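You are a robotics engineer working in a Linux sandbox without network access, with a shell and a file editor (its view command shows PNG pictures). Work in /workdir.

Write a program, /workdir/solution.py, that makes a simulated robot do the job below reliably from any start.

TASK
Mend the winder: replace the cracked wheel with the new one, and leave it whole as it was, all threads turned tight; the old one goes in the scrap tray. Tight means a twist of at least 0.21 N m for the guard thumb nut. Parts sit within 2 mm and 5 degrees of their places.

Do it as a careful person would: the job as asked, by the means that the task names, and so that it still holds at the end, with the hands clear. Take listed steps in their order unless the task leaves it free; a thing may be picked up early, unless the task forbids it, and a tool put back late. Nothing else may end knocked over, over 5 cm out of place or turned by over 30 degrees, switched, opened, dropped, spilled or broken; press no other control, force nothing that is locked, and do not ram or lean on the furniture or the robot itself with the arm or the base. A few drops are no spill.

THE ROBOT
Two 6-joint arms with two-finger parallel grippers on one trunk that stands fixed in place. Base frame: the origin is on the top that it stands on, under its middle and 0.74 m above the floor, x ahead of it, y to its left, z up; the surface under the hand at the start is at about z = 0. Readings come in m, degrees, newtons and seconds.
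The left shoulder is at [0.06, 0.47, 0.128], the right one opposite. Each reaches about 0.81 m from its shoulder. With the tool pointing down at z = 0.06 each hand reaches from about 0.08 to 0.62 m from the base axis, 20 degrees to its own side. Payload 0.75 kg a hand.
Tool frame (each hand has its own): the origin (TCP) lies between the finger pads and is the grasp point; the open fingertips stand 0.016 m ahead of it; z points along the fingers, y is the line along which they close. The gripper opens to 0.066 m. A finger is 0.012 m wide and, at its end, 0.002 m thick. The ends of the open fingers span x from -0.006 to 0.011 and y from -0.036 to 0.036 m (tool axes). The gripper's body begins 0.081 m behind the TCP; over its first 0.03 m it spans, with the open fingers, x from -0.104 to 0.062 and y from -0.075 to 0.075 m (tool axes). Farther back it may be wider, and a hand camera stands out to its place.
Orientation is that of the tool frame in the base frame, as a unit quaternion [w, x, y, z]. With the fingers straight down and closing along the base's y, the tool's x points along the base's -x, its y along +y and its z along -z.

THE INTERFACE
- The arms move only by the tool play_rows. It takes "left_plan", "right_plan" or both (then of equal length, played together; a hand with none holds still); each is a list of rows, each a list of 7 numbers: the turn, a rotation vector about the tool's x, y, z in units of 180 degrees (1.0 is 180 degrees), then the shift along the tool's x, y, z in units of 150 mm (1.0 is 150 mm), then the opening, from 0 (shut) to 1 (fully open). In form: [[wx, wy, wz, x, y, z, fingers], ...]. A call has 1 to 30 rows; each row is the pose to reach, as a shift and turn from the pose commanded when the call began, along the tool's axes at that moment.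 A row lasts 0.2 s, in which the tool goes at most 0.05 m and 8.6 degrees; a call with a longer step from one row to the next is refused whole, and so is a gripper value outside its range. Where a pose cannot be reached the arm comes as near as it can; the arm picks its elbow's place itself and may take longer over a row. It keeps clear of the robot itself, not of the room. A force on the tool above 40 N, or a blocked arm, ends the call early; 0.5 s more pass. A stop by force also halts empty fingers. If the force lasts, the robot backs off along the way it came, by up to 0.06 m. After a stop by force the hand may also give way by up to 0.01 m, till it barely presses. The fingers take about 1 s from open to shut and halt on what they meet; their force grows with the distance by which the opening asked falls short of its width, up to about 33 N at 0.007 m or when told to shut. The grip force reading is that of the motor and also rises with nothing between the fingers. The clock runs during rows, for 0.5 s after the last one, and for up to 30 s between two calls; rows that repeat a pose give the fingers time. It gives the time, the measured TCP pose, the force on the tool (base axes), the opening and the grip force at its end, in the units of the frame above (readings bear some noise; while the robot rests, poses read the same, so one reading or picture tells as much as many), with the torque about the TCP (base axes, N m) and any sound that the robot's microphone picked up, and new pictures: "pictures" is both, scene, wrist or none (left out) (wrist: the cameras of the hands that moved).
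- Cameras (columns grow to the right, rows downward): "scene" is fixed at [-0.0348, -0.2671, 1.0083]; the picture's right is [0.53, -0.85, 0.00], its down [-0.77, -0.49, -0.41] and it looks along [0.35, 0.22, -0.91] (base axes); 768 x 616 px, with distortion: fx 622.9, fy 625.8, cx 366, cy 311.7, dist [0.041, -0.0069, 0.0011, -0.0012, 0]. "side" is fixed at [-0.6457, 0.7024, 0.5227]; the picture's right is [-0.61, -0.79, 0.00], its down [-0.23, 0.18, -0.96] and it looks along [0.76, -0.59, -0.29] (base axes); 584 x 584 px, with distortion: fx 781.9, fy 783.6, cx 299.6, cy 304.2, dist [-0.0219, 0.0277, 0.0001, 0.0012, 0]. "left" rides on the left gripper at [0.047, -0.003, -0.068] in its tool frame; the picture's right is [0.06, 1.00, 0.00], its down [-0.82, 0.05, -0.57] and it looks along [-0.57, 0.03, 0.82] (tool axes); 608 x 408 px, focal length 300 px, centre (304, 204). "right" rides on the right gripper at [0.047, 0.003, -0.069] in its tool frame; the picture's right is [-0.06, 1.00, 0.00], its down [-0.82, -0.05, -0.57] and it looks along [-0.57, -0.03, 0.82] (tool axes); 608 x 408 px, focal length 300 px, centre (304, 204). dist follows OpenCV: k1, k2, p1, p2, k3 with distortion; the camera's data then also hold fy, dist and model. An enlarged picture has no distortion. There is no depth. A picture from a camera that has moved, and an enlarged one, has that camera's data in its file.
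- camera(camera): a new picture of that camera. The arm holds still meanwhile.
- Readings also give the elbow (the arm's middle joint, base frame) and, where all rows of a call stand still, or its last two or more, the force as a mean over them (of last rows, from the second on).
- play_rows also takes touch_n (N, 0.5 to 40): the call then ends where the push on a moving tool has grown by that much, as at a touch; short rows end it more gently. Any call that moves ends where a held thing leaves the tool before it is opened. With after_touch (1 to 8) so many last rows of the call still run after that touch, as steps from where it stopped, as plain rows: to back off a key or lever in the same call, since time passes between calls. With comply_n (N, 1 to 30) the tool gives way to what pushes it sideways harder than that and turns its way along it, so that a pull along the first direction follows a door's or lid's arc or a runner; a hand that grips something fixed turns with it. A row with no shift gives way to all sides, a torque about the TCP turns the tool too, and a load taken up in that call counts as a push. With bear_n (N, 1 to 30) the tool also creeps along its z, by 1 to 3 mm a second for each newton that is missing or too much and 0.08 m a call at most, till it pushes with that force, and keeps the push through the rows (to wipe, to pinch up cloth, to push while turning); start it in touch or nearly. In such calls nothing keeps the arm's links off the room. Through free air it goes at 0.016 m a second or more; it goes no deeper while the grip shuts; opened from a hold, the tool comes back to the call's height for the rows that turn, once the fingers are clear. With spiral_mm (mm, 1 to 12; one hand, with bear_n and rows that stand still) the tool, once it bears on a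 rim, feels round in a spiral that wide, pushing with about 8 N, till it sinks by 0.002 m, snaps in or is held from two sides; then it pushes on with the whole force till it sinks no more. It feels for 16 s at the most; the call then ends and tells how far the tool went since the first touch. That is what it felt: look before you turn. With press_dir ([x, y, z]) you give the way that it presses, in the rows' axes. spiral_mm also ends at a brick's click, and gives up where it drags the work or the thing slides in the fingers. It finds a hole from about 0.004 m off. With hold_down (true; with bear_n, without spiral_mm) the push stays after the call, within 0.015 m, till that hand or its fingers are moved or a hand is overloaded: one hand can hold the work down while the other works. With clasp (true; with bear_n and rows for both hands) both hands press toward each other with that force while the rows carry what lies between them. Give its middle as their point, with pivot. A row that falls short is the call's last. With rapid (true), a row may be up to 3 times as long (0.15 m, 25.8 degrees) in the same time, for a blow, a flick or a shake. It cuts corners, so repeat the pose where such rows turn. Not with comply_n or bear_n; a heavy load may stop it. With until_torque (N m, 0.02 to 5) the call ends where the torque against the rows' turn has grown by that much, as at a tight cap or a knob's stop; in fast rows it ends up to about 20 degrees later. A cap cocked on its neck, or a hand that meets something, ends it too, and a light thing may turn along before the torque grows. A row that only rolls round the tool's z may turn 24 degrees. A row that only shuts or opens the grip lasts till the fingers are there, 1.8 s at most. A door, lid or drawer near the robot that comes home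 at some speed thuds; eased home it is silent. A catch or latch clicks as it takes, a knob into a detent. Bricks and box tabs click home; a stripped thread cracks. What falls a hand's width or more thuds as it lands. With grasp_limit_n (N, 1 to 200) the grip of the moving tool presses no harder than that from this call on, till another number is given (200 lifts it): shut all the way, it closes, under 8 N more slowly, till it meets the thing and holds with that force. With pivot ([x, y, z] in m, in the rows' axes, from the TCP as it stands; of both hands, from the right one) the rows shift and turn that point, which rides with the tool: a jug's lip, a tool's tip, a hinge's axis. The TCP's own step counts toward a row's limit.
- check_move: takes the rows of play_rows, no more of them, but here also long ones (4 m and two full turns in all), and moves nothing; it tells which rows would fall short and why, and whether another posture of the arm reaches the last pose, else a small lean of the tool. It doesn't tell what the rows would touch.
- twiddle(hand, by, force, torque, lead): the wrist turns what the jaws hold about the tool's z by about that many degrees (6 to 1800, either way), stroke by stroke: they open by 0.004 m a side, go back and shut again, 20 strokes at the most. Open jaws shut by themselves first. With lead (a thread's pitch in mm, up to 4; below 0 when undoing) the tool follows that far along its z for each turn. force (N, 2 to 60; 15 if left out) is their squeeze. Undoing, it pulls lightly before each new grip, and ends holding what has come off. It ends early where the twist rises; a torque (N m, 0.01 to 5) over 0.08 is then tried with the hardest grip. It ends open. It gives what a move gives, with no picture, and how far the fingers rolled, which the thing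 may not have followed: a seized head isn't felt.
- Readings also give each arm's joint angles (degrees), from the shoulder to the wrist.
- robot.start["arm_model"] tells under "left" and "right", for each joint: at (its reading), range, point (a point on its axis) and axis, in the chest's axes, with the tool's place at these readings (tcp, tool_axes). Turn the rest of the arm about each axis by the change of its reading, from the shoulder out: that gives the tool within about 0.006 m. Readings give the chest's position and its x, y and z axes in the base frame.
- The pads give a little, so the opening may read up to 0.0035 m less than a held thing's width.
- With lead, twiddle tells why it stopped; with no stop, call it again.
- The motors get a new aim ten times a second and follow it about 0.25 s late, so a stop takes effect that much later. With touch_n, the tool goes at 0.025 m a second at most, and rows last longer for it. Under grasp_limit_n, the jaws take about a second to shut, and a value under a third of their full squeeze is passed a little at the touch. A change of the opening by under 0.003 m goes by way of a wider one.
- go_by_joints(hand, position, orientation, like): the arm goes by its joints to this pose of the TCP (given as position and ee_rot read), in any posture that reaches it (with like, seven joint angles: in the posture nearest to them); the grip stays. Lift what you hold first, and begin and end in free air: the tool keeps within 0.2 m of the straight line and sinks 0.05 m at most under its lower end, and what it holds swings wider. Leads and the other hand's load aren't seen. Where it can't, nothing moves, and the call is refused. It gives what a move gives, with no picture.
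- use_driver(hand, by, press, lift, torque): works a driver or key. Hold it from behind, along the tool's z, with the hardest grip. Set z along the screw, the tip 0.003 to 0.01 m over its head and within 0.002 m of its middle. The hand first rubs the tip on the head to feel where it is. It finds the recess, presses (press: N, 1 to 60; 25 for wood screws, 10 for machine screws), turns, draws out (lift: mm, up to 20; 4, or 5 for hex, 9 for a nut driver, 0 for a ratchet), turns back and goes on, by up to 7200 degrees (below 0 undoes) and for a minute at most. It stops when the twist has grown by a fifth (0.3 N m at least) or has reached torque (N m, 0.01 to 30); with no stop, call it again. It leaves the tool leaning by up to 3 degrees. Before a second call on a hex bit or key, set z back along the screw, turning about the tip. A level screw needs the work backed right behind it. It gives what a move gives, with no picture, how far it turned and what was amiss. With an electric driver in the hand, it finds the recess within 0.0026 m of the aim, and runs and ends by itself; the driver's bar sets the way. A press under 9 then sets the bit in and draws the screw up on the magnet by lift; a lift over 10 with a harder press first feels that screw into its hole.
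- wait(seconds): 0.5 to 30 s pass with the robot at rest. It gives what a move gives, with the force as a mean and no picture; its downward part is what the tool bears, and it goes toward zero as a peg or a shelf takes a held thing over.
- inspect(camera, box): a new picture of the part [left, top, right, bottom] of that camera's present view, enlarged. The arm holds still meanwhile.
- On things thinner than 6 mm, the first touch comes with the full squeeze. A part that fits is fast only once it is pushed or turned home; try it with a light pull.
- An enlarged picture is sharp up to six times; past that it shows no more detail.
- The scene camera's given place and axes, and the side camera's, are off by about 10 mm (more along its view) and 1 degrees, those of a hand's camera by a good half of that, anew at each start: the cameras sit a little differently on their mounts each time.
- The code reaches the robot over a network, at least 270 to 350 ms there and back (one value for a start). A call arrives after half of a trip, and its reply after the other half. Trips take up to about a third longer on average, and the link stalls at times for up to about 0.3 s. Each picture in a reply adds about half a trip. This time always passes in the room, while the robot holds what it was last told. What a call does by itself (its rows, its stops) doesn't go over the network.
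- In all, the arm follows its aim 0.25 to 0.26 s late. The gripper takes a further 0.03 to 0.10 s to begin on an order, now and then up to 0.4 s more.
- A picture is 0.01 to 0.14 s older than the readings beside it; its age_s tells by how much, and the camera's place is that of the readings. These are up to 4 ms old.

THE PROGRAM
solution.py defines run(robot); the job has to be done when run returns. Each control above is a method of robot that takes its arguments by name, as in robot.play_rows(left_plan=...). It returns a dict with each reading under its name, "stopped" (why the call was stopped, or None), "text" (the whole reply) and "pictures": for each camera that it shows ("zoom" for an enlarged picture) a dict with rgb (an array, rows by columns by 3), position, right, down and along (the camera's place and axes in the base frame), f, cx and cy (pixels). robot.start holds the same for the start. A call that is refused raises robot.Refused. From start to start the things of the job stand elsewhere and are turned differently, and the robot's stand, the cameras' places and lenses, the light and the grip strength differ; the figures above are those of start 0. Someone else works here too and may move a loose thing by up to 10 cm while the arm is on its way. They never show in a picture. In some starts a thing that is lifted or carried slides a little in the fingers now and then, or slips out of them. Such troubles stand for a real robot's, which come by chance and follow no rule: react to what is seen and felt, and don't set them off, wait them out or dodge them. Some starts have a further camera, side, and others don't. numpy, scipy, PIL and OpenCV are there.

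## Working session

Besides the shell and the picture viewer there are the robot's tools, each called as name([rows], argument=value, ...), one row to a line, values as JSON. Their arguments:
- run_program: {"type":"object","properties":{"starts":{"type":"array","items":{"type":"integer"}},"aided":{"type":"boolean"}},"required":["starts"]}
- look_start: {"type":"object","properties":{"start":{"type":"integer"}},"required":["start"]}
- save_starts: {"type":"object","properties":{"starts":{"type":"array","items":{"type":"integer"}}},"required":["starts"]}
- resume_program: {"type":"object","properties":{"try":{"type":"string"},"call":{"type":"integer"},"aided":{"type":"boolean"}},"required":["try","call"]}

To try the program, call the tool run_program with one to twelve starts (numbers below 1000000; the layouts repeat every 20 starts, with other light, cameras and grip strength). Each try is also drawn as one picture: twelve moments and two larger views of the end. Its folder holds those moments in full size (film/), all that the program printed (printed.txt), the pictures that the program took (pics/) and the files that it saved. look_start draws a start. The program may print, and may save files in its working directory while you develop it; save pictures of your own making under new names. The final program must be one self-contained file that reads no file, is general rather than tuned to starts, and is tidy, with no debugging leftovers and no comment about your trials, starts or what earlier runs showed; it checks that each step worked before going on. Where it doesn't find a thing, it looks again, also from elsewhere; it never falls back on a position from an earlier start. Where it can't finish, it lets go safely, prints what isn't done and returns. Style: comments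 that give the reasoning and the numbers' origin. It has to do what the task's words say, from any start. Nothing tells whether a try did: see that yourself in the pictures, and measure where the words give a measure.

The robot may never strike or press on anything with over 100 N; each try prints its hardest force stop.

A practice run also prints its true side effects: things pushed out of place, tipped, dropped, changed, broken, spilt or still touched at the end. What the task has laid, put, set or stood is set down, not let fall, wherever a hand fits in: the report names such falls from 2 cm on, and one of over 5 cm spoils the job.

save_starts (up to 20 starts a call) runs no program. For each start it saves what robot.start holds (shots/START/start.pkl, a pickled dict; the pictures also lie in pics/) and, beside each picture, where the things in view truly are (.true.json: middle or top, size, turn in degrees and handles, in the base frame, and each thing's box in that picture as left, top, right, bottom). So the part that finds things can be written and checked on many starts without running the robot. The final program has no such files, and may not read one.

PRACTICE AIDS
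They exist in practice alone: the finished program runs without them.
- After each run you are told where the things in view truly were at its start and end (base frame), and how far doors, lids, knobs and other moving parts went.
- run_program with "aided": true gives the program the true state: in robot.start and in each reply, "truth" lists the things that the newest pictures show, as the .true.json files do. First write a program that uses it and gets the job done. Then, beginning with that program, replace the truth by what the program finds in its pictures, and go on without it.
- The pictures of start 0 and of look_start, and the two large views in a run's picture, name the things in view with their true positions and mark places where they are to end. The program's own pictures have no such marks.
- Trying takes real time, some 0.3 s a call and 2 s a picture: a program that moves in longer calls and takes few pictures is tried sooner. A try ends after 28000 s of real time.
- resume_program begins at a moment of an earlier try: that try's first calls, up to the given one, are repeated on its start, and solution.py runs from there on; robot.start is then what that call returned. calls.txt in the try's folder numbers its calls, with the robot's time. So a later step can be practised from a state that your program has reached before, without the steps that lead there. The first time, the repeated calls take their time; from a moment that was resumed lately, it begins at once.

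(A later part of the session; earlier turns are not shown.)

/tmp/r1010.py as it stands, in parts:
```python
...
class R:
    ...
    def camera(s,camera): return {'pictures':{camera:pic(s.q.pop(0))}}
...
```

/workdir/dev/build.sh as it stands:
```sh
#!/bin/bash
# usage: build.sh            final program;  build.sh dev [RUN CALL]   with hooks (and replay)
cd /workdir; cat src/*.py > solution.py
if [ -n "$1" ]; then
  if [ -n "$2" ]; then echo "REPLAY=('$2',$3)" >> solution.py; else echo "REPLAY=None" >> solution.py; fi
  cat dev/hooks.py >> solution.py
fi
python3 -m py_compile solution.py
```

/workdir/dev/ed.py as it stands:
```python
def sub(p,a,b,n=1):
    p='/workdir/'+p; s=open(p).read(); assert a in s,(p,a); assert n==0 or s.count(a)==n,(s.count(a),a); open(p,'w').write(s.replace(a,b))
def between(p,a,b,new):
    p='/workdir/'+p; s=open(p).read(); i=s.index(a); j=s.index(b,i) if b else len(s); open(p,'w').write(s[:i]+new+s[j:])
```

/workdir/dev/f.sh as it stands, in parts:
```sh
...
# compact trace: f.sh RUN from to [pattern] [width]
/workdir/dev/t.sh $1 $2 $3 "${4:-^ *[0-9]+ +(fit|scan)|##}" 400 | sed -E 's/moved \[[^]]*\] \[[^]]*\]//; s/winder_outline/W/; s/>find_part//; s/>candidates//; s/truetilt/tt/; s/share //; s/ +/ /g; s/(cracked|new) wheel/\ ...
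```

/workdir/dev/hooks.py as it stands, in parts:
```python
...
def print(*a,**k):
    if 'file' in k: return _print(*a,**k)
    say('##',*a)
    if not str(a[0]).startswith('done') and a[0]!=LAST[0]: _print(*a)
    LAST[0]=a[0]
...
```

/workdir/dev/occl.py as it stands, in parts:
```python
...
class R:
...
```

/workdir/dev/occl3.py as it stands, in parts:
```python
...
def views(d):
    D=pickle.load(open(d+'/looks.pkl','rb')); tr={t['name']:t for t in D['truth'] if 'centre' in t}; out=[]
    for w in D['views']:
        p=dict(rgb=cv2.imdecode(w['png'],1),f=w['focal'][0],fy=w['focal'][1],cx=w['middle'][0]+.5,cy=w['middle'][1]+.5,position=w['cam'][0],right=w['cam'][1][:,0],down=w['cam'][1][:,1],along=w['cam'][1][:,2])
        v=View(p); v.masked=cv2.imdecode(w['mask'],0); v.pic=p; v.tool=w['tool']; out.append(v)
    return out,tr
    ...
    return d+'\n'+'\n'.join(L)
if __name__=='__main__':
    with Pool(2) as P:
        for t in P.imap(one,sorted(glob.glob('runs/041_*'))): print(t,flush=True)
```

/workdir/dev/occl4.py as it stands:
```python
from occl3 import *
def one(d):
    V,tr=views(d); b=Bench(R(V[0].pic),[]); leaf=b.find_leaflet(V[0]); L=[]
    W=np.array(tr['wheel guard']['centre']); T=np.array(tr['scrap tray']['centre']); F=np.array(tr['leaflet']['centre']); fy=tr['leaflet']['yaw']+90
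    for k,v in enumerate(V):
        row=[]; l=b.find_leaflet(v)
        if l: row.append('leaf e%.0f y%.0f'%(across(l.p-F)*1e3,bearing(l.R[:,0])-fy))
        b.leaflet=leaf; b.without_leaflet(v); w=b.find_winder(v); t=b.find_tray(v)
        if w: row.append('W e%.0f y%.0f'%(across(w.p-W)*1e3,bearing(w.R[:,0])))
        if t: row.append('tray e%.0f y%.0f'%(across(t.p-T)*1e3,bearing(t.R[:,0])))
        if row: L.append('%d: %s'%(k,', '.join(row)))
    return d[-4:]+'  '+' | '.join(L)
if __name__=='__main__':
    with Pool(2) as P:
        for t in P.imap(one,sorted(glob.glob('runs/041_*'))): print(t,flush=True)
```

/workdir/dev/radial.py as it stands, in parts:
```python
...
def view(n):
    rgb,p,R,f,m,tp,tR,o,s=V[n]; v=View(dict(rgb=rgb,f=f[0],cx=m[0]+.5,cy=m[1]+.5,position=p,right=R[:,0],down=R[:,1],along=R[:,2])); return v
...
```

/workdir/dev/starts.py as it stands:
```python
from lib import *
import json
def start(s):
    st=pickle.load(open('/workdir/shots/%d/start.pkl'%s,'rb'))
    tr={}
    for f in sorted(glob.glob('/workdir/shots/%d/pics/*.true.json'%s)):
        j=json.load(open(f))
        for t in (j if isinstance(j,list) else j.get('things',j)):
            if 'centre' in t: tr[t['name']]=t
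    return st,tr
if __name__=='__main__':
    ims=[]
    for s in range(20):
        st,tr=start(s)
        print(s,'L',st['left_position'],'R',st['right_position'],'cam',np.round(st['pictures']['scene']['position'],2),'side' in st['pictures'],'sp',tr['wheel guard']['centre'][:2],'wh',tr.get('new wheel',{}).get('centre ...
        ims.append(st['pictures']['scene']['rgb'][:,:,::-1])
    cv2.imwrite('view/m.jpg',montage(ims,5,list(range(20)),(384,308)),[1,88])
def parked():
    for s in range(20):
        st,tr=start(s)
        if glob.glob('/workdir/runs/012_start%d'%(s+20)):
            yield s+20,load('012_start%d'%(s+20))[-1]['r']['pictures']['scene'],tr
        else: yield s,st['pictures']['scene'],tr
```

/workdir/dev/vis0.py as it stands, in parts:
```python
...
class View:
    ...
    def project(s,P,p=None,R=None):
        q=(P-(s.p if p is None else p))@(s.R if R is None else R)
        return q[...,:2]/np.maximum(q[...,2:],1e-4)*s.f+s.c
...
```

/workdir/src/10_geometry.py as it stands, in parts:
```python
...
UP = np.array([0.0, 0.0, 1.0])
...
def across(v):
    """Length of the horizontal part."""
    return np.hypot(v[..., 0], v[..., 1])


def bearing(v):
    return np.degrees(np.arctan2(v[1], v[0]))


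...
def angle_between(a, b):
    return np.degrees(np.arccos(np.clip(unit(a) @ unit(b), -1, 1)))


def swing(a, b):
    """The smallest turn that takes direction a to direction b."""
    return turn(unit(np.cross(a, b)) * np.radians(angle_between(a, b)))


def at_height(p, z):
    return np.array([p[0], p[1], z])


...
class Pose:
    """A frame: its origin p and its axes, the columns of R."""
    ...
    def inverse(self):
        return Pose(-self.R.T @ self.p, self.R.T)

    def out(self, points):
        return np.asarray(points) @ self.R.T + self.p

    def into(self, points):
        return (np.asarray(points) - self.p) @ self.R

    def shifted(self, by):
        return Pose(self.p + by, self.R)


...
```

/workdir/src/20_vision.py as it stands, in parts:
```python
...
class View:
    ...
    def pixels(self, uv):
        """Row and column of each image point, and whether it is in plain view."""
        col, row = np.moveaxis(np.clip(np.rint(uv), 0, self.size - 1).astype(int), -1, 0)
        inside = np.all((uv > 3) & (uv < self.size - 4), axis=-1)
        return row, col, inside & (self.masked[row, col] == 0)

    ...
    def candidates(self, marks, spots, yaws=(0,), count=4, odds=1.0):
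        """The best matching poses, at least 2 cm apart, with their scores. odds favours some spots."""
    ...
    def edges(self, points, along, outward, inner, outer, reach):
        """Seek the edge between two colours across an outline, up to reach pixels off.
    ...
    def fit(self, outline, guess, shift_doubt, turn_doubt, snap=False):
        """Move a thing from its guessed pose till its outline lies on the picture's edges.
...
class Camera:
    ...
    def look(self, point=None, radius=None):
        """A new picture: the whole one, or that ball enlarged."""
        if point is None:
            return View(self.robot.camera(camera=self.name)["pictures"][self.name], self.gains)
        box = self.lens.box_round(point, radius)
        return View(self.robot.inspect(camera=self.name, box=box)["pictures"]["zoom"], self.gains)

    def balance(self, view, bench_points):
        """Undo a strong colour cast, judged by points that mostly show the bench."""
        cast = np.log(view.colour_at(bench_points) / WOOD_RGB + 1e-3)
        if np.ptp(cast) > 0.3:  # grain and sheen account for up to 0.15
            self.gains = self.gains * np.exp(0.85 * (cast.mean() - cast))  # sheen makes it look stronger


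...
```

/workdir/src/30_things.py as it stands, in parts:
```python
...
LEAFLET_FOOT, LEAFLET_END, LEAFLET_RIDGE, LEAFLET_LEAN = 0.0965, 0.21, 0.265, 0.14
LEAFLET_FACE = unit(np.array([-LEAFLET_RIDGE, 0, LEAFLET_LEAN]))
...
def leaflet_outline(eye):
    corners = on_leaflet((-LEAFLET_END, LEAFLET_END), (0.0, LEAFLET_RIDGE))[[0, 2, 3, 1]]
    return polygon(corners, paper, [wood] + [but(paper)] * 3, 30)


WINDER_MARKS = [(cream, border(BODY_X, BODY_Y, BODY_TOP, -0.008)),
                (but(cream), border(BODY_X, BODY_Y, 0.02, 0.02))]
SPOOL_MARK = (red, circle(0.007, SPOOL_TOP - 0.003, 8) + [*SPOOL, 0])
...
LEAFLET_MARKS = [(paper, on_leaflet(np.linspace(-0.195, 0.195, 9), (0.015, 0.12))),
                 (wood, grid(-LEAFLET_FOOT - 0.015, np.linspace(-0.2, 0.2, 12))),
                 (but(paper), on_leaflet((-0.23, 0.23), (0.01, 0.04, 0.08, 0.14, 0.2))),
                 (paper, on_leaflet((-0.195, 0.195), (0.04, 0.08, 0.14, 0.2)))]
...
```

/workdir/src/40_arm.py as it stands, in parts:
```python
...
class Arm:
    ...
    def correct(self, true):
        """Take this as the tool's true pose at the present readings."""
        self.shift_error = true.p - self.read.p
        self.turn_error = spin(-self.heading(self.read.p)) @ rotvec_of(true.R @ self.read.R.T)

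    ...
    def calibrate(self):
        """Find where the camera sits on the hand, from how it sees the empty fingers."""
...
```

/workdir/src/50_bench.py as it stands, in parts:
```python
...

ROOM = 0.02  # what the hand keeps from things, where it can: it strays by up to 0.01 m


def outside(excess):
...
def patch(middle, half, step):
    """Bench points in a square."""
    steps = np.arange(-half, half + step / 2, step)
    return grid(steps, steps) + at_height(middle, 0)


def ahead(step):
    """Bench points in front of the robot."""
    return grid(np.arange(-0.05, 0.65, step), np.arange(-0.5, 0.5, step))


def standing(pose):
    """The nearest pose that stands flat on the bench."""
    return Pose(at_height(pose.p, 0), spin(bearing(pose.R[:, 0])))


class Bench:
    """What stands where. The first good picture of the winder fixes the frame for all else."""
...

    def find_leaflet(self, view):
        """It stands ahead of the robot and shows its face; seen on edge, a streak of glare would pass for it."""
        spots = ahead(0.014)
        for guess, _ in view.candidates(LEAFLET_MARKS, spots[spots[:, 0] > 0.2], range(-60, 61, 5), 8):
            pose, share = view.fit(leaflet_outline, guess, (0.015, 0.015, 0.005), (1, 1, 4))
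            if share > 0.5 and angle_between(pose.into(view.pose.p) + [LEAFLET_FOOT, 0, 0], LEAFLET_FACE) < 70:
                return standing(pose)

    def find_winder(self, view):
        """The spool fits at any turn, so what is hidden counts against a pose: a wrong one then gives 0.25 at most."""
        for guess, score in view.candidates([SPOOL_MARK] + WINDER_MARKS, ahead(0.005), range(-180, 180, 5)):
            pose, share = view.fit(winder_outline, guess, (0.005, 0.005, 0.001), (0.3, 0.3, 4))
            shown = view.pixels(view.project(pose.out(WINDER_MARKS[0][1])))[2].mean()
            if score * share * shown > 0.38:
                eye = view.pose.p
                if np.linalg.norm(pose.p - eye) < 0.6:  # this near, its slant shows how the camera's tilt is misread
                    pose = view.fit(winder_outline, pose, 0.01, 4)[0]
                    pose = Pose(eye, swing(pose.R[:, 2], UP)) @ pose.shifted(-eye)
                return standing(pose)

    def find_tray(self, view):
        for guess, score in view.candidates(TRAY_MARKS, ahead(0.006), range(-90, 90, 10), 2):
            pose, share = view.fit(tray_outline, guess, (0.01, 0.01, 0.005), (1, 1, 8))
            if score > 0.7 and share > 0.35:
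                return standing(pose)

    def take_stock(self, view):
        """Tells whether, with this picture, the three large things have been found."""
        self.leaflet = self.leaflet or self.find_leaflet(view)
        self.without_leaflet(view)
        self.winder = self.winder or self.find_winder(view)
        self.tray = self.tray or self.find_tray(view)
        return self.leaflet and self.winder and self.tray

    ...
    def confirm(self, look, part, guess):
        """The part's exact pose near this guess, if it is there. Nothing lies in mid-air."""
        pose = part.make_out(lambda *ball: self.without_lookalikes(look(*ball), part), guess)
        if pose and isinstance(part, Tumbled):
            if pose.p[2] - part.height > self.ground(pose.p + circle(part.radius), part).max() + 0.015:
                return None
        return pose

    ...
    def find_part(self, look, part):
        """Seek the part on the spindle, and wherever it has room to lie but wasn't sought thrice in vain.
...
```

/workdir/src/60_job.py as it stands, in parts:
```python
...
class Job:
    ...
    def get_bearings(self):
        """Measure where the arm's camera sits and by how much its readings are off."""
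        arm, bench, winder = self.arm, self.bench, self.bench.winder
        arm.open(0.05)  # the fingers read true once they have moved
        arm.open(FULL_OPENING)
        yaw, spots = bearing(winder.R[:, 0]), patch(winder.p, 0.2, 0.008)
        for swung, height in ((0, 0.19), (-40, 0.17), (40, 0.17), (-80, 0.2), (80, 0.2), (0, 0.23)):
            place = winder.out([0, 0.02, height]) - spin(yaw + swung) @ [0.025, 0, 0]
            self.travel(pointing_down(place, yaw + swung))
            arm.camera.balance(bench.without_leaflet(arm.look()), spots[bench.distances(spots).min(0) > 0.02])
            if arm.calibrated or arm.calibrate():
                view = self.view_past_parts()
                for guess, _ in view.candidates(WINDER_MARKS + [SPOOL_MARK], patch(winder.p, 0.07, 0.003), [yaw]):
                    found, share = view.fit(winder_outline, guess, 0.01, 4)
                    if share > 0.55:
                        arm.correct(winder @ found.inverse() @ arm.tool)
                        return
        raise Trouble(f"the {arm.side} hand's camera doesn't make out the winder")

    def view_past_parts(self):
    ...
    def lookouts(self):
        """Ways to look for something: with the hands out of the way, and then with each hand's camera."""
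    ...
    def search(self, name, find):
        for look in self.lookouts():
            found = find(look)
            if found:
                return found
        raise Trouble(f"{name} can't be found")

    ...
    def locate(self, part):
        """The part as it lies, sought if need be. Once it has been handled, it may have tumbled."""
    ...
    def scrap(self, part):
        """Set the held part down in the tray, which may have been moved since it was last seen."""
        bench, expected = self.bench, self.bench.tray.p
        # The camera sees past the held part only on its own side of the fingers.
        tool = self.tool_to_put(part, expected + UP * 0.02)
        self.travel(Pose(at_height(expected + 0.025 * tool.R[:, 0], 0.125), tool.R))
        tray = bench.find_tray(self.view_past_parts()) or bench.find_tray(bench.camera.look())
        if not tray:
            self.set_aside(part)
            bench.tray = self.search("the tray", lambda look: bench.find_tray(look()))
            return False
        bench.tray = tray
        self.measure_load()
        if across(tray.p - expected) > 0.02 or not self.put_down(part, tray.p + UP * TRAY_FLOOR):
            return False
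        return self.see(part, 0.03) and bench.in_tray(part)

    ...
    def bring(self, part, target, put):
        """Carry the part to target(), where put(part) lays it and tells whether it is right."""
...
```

View /workdir/view/m.jpg

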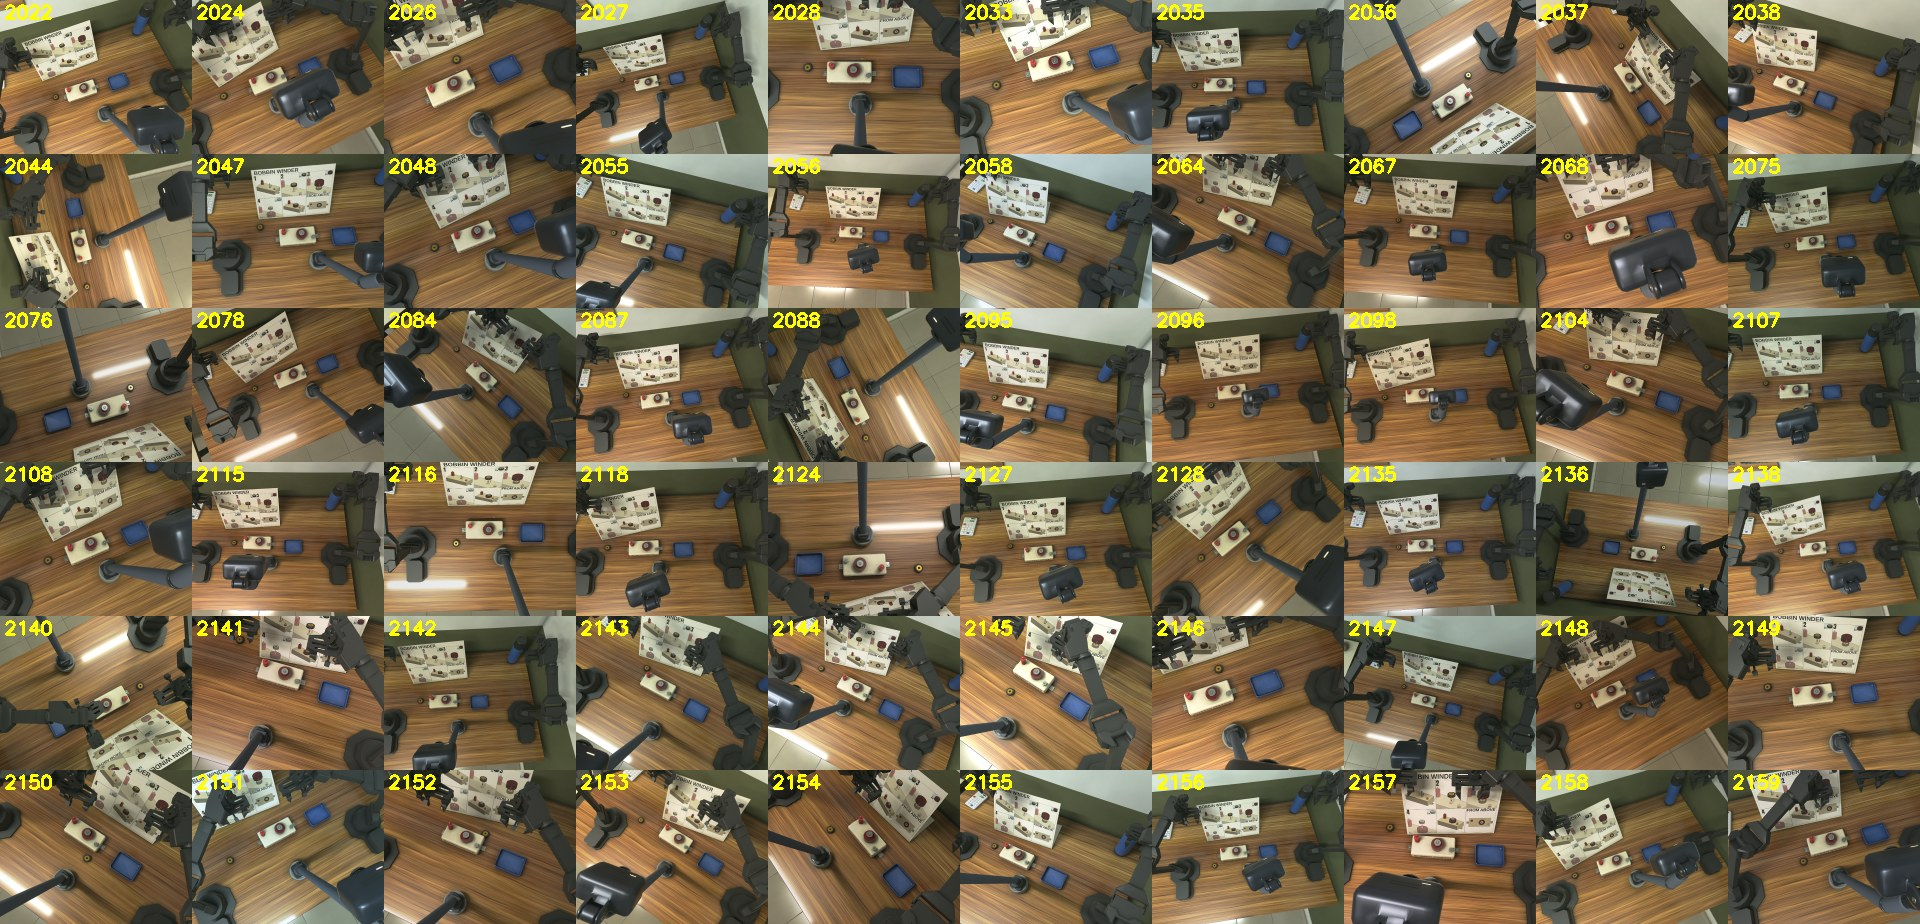

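```bash
cd /workdir && cat > /tmp/e92.py <<'EOF'
import sys; sys.path.insert(0,'/workdir/dev')
from ed import *
J='src/60_job.py'
sub(J,'''        bench.tray = self.search("the tray", lambda look: bench.find_tray(look()))
        shape = self.locate(old)
        shape.pose = bench.confirm(bench.camera.look, shape, shape.pose)
        self.bring(old, self.tray, self.scrap)
''','''        for look in self.lookouts():  # the robot's mast may hide it from the scene camera
            bench.tray = bench.find_tray(look()) or bench.tray
            old.pose = bench.find_part(look, old)
            if old.pose:
                break
        self.bring(old, self.tray, self.scrap)
''')
EOF
python3 /tmp/e92.py; sed -i "s/T=np.array(tr\['scrap tray'\]\['centre'\])/T=W+[-0.02,-0.24,0]/" dev/occl4.py; time OMP_NUM_THREADS=1 OPENBLAS_NUM_THREADS=1 python3 dev/occl4.py; sed -n 80,200p dev/hooks.py; cat dev/tr.py
```

```text
1035  0: leaf e11 y-0, tray e15 y1 | 1: leaf e26 y1, W e10 y1 | 2: leaf e12 y0 | 3: leaf e108 y1, W e12 y2 | 4: leaf e25 y1 | 5: leaf e8 y1 | 6: W e19 y2, tray e35 y-0 | 7: tray e40 y1 | 8: leaf e45 y-0, tray e31 y-0 | 10: leaf e30 y-1 | 11: W e12 y-1, tray e20 y-1 | 12: leaf e6 y8, tray e22 y-2
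2000  0: leaf e16 y0, W e12 y1, tray e13 y1 | 1: leaf e19 y-2, W e4 y0 | 2: leaf e9 y-9 | 3: tray e63 y0 | 4: leaf e13 y-1, tray e22 y-0 | 5: leaf e17 y-1, W e7 y-0 | 6: tray e39 y0 | 7: leaf e3 y-0, tray e7 y0 | 8: tray e3 y0 | 10: leaf e3 y0, W e54 y-2, tray e16 y90 | 11: tray e3 y0 | 12: tray e8 y1
2001  0: leaf e15 y-1, W e16 y-0, tray e20 y-0 | 1: leaf e184 y-1 | 3: W e3 y-1 | 4: leaf e240 y-5, W e4 y-1, tray e6 y-1 | 5: leaf e8 y-1 | 7: leaf e7 y-4, tray e11 y-4 | 8: leaf e46 y53, tray e17 y-3 | 9: leaf e17 y3, tray e6 y-3 | 10: leaf e19 y-3, W e12 y-3 | 11: tray e22 y-3 | 12: leaf e20 y-4, tray e12 y-3
2004  0: leaf e9 y0, W e9 y-0, tray e10 y-0 | 2: leaf e112 y-78 | 3: leaf e216 y-68 | 4: leaf e22 y4 | 5: leaf e19 y4 | 6: leaf e29 y4, W e21 y4 | 8: leaf e61 y6, tray e32 y7 | 9: tray e31 y7 | 10: leaf e35 y7 | 11: leaf e95 y7 | 12: leaf e35 y9, tray e37 y6
2005  0: leaf e38 y0, W e36 y1, tray e38 y1 | 1: leaf e39 y1 | 3: W e14 y1 | 4: leaf e39 y1, W e13 y1, tray e36 y1 | 5: leaf e23 y1, W e7 y1 | 6: tray e21 y2 | 7: leaf e32 y5, tray e13 y5 | 8: tray e19 y4 | 9: tray e20 y5 | 10: leaf e16 y5, W e4 y5 | 11: W e11 y5, tray e7 y5 | 12: leaf e14 y5, tray e25 y5
2012  0: leaf e6 y-1, W e9 y-1, tray e13 y-0 | 1: leaf e52 y-1, W e8 y-1 | 2: leaf e20 y-2 | 3: W e9 y-0, tray e10 y-1 | 4: leaf e45 y-0, W e13 y-0, tray e35 y-0 | 5: leaf e19 y-0, W e7 y-1 | 6: tray e33 y-1 | 7: leaf e33 y1, tray e29 y2 | 8: tray e13 y3 | 10: leaf e27 y3, W e16 y3, tray e13 y3 | 11: tray e4 y3 | 12: tray e17 y3
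2014  0: leaf e19 y-0, W e22 y-1, tray e25 y0 | 1: leaf e8 y2 | 4: leaf e17 y1, W e1 y1, tray e15 y2 | 5: leaf e16 y2 | 6: leaf e96 y-57, W e8 y1 | 7: leaf e14 y-0, tray e8 y-90 | 8: W e5 y0, tray e15 y-0 | 9: tray e16 y0 | 10: leaf e11 y-0, W e6 y-0 | 11: W e6 y-0, tray e14 y-1 | 12: leaf e13 y-0, tray e9 y-0
2017  0: leaf e12 y-0, W e20 y-1, tray e18 y-0 | 3: leaf e205 y-68 | 4: leaf e20 y-2, W e10 y-2 | 5: leaf e27 y-2 | 6: tray e35 y-3 | 7: leaf e33 y-4, tray e9 y-94 | 8: tray e26 y-4 | 9: leaf e13 y5, tray e26 y-4 | 10: leaf e15 y-5 | 11: tray e12 y-7 | 12: leaf e20 y-5, tray e18 y-4
def init(self,robot):
    global JOB; JOB=self; _init(self,robot)
Job.__init__=init
_run=run
def run(robot):
    global SPY
    SPY=Spy(robot); g=SPY.truth.get('wheel guard'); SPY.spindle=at_height(g['centre'],0) if g else None; t=time.time()
    try: _run(SPY)
    except Exception: _print(traceback.format_exc()[-900:]); say(traceback.format_exc())
    finally:
        pickle.dump(LOG,open('log.pkl','wb')); pickle.dump(FITS,open('fits.pkl','wb')); _print('real s',round(time.time()-t))
# tr.py RUN from to [moves] : compact trace, the best fit of each picture only
import sys,re,glob
L=open(glob.glob('/workdir/runs/%s*/trace.txt'%sys.argv[1].replace(':','_start'))[0]).read().split('\n'); a,b=map(int,sys.argv[2:4]); moves=len(sys.argv)>4
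n=0; out=[]; best={}
def ints(s): return re.sub(r'-?\d+\.\d*',lambda m:str(int(round(float(m[0])))),s)
for l in L:
    m=re.match(r'\s*(\d+) ',l)
    if m: n=int(m[1])
    if not a<=n<=b: continue
    if l.startswith('##'): out.append(l[:70]); continue
    if ' fit ' in l:
        if 'tumbled' in l:
            if ' none ' not in l: out.append('%d T '%n+re.sub(r'\s+',' ',l.split('tumbled')[1]).replace('.]',']').replace('. ',' '))
            continue
        s=re.search(r'(\S+ ?\S*) share ([\d.]+)',l); kind=s[1].split()[-1]; sh=float(s[2])
        if sh<0.45 or 'winder' in kind and not moves or 'measure_load' in l and not moves: continue
        t='%d %s %.2f %s'%(n,kind[:6],sh,re.sub(r'\s+',' ',ints(l.split(' at ')[1] if ' at ' in l else '')).replace('truetilt','tt').replace('tilt ','t').replace('[ ','[').replace(' ]',']'))
        if (n,kind) in best:
            i,old=best[n,kind]
            if sh-0.15*(not re.search(r' t[0-3] ',t))>old: out[i]=t; best[n,kind]=i,sh
        else: best[n,kind]=len(out),sh; out.append(t)
    elif re.match(r'\s*\d+ [lr] ',l) and (moves or 'STOP' in l and 'sink' not in l or 'shut_on' in l or 'reach' in l):
        w=l.split(); out.append('%d %s %s %s'%(n,w[1],'>'.join(w[3].split('>')[-2:]),ints(' '.join(w[5:17]))+' o'+w[20]+' '+' '.join(w[21:27])))
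print('\n'.join(out))
real	6m45.605s
user	9m31.330s
sys	0m21.076s
```

```bash
cd /workdir && cat > /tmp/e93.py <<'EOF'
import sys; sys.path.insert(0,'/workdir/dev')
from ed import *
B='src/50_bench.py'
between(B,'    def find_winder(self, view):','    def find_tray(','''    def find_winder(self, view):
        """The spool fits at any turn, so what is hidden counts against a pose: a wrong one then gives 0.3 at most."""
        eye = view.pose.p
        for guess, score in view.candidates([SPOOL_MARK] + WINDER_MARKS, ahead(0.005), range(-180, 180, 5)):
            shown = view.pixels(view.project(guess.out(WINDER_MARKS[0][1])))[2].mean()
            if np.linalg.norm(guess.p - eye) > 0.6:
                pose, share = view.fit(winder_outline, guess, (0.005, 0.005, 0.001), (0.3, 0.3, 4))
            else:  # from this near, its slant shows by how much the camera's tilt is misread
                pose, share = view.fit(winder_outline, guess, 0.01, 4)
                pose = Pose(eye, swing(pose.R[:, 2], UP)) @ pose.shifted(-eye)
            if score * share * shown > 0.38:
                return standing(pose)

''')
EOF
python3 /tmp/e93.py
echo "traces: $(ls runs/*/trace.txt | wc -l)"; for f in runs/*/trace.txt; do if sed '/done: see what\|unscrew/q' $f | grep -q "lookouts>go"; then echo $f; fi; done
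cat > dev/occl6.py <<'EOF'
from occl3 import *
from starts import start
import os
def cands(v,F,fy,n=8):
    spots=ahead(0.014); out=[]
    for guess,score in v.candidates(LEAFLET_MARKS, spots[spots[:, 0] > 0.2], range(-60, 61, 5), n):
        pose,share=v.fit(leaflet_outline,guess,(0.015,0.015,0.005),(1,1,4))
        if share>0.5 and angle_between(pose.into(v.pose.p)+[LEAFLET_FOOT,0,0],LEAFLET_FACE)<70:
            per=[]
            for p,t,nn,a,b in leaflet_outline(None):
                e,_,seen,found=v.edges(pose.out(p),t@pose.R.T,nn@pose.R.T,a,b,3); ok=found&(np.linalg.norm(e-v.project(pose.out(p)),axis=1)<1.2); per.append('%d/%d'%(ok.sum(),seen.sum()))
            return across(pose.p-F)*1e3,bearing(pose.R[:,0])-fy,'sc%.2f sh%.2f %s'%(score,share,' '.join(per))
def hand(d):
    V,tr=views(d); F=np.array(tr['leaflet']['centre']); fy=tr['leaflet']['yaw']+90
    return [(d[-4:]+':%d'%k,cands(v,F,fy)) for k,v in enumerate(V) if k in (0,1,2,3,4,5,6)]
def scene(s):
    st,tr=start(s)
    if 'leaflet' not in tr: return []
    p=st['pictures']['scene']; b=Bench(R(p),[]); b.camera.balance(View(p),patch((0.25,0),0.25,0.01))
    return [(str(s),cands(View(p,b.camera.gains),np.array(tr['leaflet']['centre']),tr['leaflet']['yaw']+90))]
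if __name__=='__main__':
    with Pool(2) as P:
        for L in P.imap(hand,sorted(glob.glob('runs/041_*'))):
            for n,c in L:
                if c: print(n,'e%.0f y%.0f %s'%c,'<<<' if c[0]>60 or abs(c[1])>8 else '',flush=True)
        for L in P.imap(scene,[2036,2037,2044,2076,2088,2124,2136,2140,2146,2116,2028,2157]):
            for n,c in L: print(n,c and 'e%.0f y%.0f %s'%c,flush=True)
EOF
time OMP_NUM_THREADS=1 OPENBLAS_NUM_THREADS=1 python3 dev/occl6.py
```

```text
traces: 59
runs/032_start207/trace.txt
runs/034_start236/trace.txt
runs/037_start276/trace.txt
1035:0 e11 y-0 sc1.00 sh1.00 30/30 30/30 30/30 30/30 
1035:1 e26 y1 sc0.66 sh0.86 21/26 25/25 13/13 15/22 
1035:2 e12 y0 sc0.89 sh0.88 8/8 20/24 0/0 0/0 
1035:3 e108 y1 sc0.39 sh0.76 22/22 0/0 0/0 4/12 <<<
1035:4 e25 y1 sc1.00 sh0.96 16/16 0/0 0/2 30/30 
1035:5 e8 y1 sc0.95 sh0.93 24/24 26/30 13/14 0/0 
2000:0 e16 y0 sc0.99 sh1.00 30/30 22/22 21/21 30/30 
2000:1 e19 y-2 sc0.94 sh0.95 29/30 0/2 3/4 24/24 
2000:2 e9 y-9 sc0.50 sh0.60 3/7 14/14 0/0 0/0 <<<
2000:4 e13 y-1 sc0.90 sh0.94 22/25 0/0 0/0 24/24 
2000:5 e17 y-1 sc0.91 sh0.98 25/26 28/28 0/0 0/0 
2001:0 e15 y-1 sc0.96 sh1.00 30/30 30/30 30/30 30/30 
2001:1 e184 y-1 sc0.48 sh0.87 25/30 25/25 0/0 10/14 <<<
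2001:4 e240 y-5 sc0.61 sh0.67 16/30 0/0 0/0 16/16 <<<
2001:5 e8 y-1 sc0.34 sh0.77 11/11 12/12 0/0 0/0 
2004:0 e9 y0 sc0.95 sh1.00 30/30 30/30 30/30 30/30 
2004:2 e112 y-78 sc0.50 sh0.54 16/17 4/20 0/0 0/0 <<<
2004:3 e216 y-68 sc0.50 sh0.94 2/4 0/0 0/0 27/27 <<<
2004:4 e22 y4 sc1.00 sh1.00 22/22 0/0 6/6 30/30 
2004:5 e19 y4 sc0.90 sh0.91 16/16 25/30 10/11 0/0 
2004:6 e29 y4 sc1.00 sh1.00 19/19 17/17 0/0 0/0 
2005:0 e38 y0 sc0.98 sh0.98 30/30 26/27 15/16 15/15 
2005:1 e39 y1 sc0.74 sh0.80 30/30 14/30 1/1 20/20 
2005:4 e39 y1 sc0.87 sh0.78 30/30 1/17 0/0 26/26 
2005:5 e23 y1 sc0.67 sh0.84 19/19 22/30 0/0 0/0 
2012:0 e6 y-1 sc0.98 sh1.00 30/30 10/10 4/4 19/19 
2012:1 e52 y-1 sc0.83 sh0.89 30/30 4/12 0/0 20/20 
2012:2 e20 y-2 sc0.42 sh0.80 5/5 19/19 0/0 0/0 
2012:4 e45 y-0 sc0.99 sh1.00 27/27 0/0 0/0 26/26 
2012:5 e19 y-0 sc0.95 sh1.00 27/27 29/29 0/0 0/0 
2014:0 e19 y-0 sc1.00 sh1.00 30/30 30/30 30/30 30/30 
2014:1 e8 y2 sc0.89 sh0.72 30/30 14/30 7/8 9/21 
2014:4 e17 y1 sc1.00 sh0.97 29/29 8/8 2/4 29/29 
2014:5 e16 y2 sc0.93 sh1.00 17/17 30/30 0/0 0/0 
2014:6 e96 y-57 sc0.67 sh0.61 2/11 0/0 0/0 21/27 <<<
2017:0 e12 y-0 sc0.84 sh0.99 29/30 26/26 24/24 30/30 
2017:3 e205 y-68 sc0.50 sh0.73 1/7 0/0 0/0 20/20 <<<
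2017:4 e20 y-2 sc0.86 sh1.00 30/30 27/27 12/12 26/26 
2017:5 e27 y-2 sc0.62 sh0.97 4/4 30/30 0/1 0/0 
2036 e9 y0 sc0.59 sh1.00 30/30 30/30 14/14 4/4
2037 e25 y-1 sc0.61 sh0.71 30/30 23/30 17/30 15/30
2044 e29 y1 sc0.93 sh0.87 30/30 15/20 18/27 30/30
2076 None
2088 e17 y-1 sc0.42 sh0.68 30/30 15/27 22/30 12/30
2124 None
2136 e13 y-0 sc0.89 sh1.00 30/30 30/30 30/30 30/30
2140 e18 y-1 sc0.83 sh0.93 24/30 26/26 11/11 13/13
2146 e84 y-1 sc0.49 sh0.65 26/30 0/0 0/0 6/19
2116 e8 y0 sc0.95 sh0.99 30/30 30/30 0/1 30/30
2028 e7 y-1 sc0.86 sh0.82 30/30 18/27 0/0 17/22
2157 e27 y-1 sc0.87 sh0.77 28/30 26/30 12/30 26/30
real	0m22.493s
user	0m32.546s
sys	0m0.639s
```

```bash
cd /workdir && cat > /tmp/e94.py <<'EOF'
import sys; sys.path.insert(0,'/workdir/dev')
from ed import *
B='src/50_bench.py'; J='src/60_job.py'
sub(B,'''ROOM = 0.02  # what the hand keeps from things, where it can: it strays by up to 0.01 m
''','''ROOM = 0.02  # what the hand keeps from things, where it can: it strays by up to 0.01 m
NEAR = 0.6   # a hand's camera stays under this height, and the scene camera is well above it
''')
between(B,'    def find_leaflet(self, view):','    def find_tray(','''    def find_leaflet(self, view):
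        """It stands ahead of the robot and shows its face; seen on edge, a streak of glare would pass for it."""
        spots = ahead(0.014)
        for guess, score in view.candidates(LEAFLET_MARKS, spots[spots[:, 0] > 0.2], range(-60, 61, 5), 8):
            pose, share = view.fit(leaflet_outline, guess, (0.015, 0.015, 0.005), (1, 1, 4))
            if view.pose.p[2] < NEAR:  # an edge or two show, which fit in many ways, so the colours count too
                share *= score
            if share > 0.5 and angle_between(pose.into(view.pose.p) + [LEAFLET_FOOT, 0, 0], LEAFLET_FACE) < 70:
                return standing(pose)

    def find_winder(self, view):
        """The spool fits at any turn, so what is hidden counts against a pose: a wrong one then gives 0.3 at most."""
        for guess, score in view.candidates([SPOOL_MARK] + WINDER_MARKS, ahead(0.005), range(-180, 180, 5)):
            shown = view.pixels(view.project(guess.out(WINDER_MARKS[0][1])))[2].mean()
            if view.pose.p[2] < NEAR:  # its slant shows by how much the camera's tilt is misread
                pose, share = view.fit(winder_outline, guess, 0.01, 4)
                pose = Pose(view.pose.p, swing(pose.R[:, 2], UP)) @ pose.shifted(-view.pose.p)
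            else:
                pose, share = view.fit(winder_outline, guess, (0.005, 0.005, 0.001), (0.3, 0.3, 4))
            if score * share * shown > 0.38:
                return standing(pose)

    def correction(self, view):
        """The move that takes the winder from where a hand's camera shows it to where it is known to stand."""
        winder = self.winder
        spots, yaws = patch(winder.p, 0.07, 0.003), [bearing(winder.R[:, 0])]
        for guess, _ in view.candidates(WINDER_MARKS + [SPOOL_MARK], spots, yaws):
            found, share = view.fit(winder_outline, guess, 0.01, 4)
            if share > 0.55:
                return winder @ found.inverse()

''')
sub(B,'''        self.leaflet = self.leaflet or self.find_leaflet(view)
''','''        if self.winder:
            view.pose = (self.correction(view) or Pose()) @ view.pose
        self.leaflet = self.leaflet or self.find_leaflet(view)
''')
sub(J,'''            if arm.calibrated or arm.calibrate():
                view = self.view_past_parts()
                for guess, _ in view.candidates(WINDER_MARKS + [SPOOL_MARK], patch(winder.p, 0.07, 0.003), [yaw]):
                    found, share = view.fit(winder_outline, guess, 0.01, 4)
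                    if share > 0.55:
                        arm.correct(winder @ found.inverse() @ arm.tool)
                        return
''','''            correction = (arm.calibrated or arm.calibrate()) and bench.correction(self.view_past_parts())
            if correction:
                return arm.correct(correction @ arm.tool)
''')
EOF
python3 /tmp/e94.py
cat > dev/occl7.py <<'EOF'
from occl3 import *
def one(d):
    V,tr=views(d); b=Bench(R(V[0].pic),[]); W=at_height(tr['wheel guard']['centre'],0); T=W+[-0.02,-0.24,0]; F=np.array(tr['leaflet']['centre']); fy=tr['leaflet']['yaw']+90
    b.winder=Pose(W+[0.015,-0.015,0]); L=[]
    for k,v in enumerate(V):
        if not k: continue
        c=b.correction(v); row=[]; p0=v.pose
        for pose in [p0]+([c@p0] if c else []):
            v.pose=pose; l=b.find_leaflet(v); t=b.find_tray(v)
            row.append((' L%.0f/%.0f'%(across(l.p-b.winder.p-F+W)*1e3,bearing(l.R[:,0])-fy) if l else '')+(' T%.0f/%.0f'%(across(t.p-b.winder.p-T+W)*1e3,bearing(t.R[:,0])) if t else ''))
        if any(row): L.append('%d:%s'%(k,' ->'.join(row)))
    return d[-4:]+'  '+' | '.join(L)
if __name__=='__main__':
    with Pool(2) as P:
        for t in P.imap(one,sorted(glob.glob('runs/041_*'))): print(t,flush=True)
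EOF
time OMP_NUM_THREADS=1 OPENBLAS_NUM_THREADS=1 python3 dev/occl7.py
```

```text
1035  1: L21/1 -> L0/-0 | 2: L19/0 | 4: L4/1 | 5: L14/1 -> L1/-0 | 6: T18/-0 -> T4/0 | 7: T21/1 | 8: T14/-0 | 10: L22/-1 | 11: T23/-1 -> T2/-0 | 12: T16/-2
2000  1: L39/-2 -> L7/-1 | 3: T78/0 -> T8/1 | 4: L32/-1 T40/-0 | 5: L23/-1 -> L4/0 | 6: T51/0 | 7: L22/-0 T21/0 | 8: T24/0 | 10: L18/0 T37/90 -> L47/-2 T15/-88 | 11: T18/0 -> T4/0 | 12: T17/1
2001  4: T16/-1 -> T10/-0 | 7: L15/-4 T32/-4 | 8: T35/-3 -> T29/0 | 9: T20/-3 | 10: L25/-3 -> L2/-0 | 11: T39/-3 -> T3/0 | 12: L15/-4 T31/-3
2004  4: L5/4 -> L2/0 | 5: L11/4 | 6: L15/4 -> L1/0 | 8: T45/7 | 9: T39/7 | 10: L54/7 -> L2/1 | 12: L52/9 T21/6
2005  1: L43/1 -> L4/0 | 4: L30/1 T36/1 -> L15/0 T2/0 | 5: L39/1 -> L5/0 | 6: T2/2 | 7: L53/5 T27/5 | 8: T37/4 -> T29/0 | 9: T33/5 | 10: L36/5 -> L1/-0 | 11: T14/5 -> T2/0 | 12: L35/5 T10/5
2012  1: L31/-1 -> L2/-1 | 3: T13/-1 -> T17/-0 | 4: L24/-0 T18/-0 -> L3/-1 T10/-0 | 5: L7/-0 -> L4/0 | 6: T21/-1 | 7: L54/1 T49/2 | 8: T34/3 | 10: L48/3 T30/3 -> L22/-1 T16/-89 | 11: T20/3 -> T6/0 | 12: T38/3
2014  1: L19/2 | 4: L30/1 T21/2 -> L17/0 T2/0 | 5: L24/2 | 7: L8/-0 T29/-90 | 8: T7/-0 -> T18/0 | 9: T6/0 | 10: L13/-0 -> L1/-0 | 11: T15/-1 -> T2/0 | 12: L14/-0 T19/-0
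2017  4: L33/-2 -> L1/-0 | 5: L32/-2 | 6: T36/-3 -> L1/-0 T3/-1 | 7: L14/-4 T28/-94 | 8: T11/-4 -> T16/-3 | 9: T20/-4 | 10: L9/-5 | 11: T25/-7 | 12: L15/-5 T34/-4
real	4m12.148s
user	6m3.144s
sys	0m23.303s
```

```bash
cd /workdir && dev/build.sh dev
```

```text
(no output)
```

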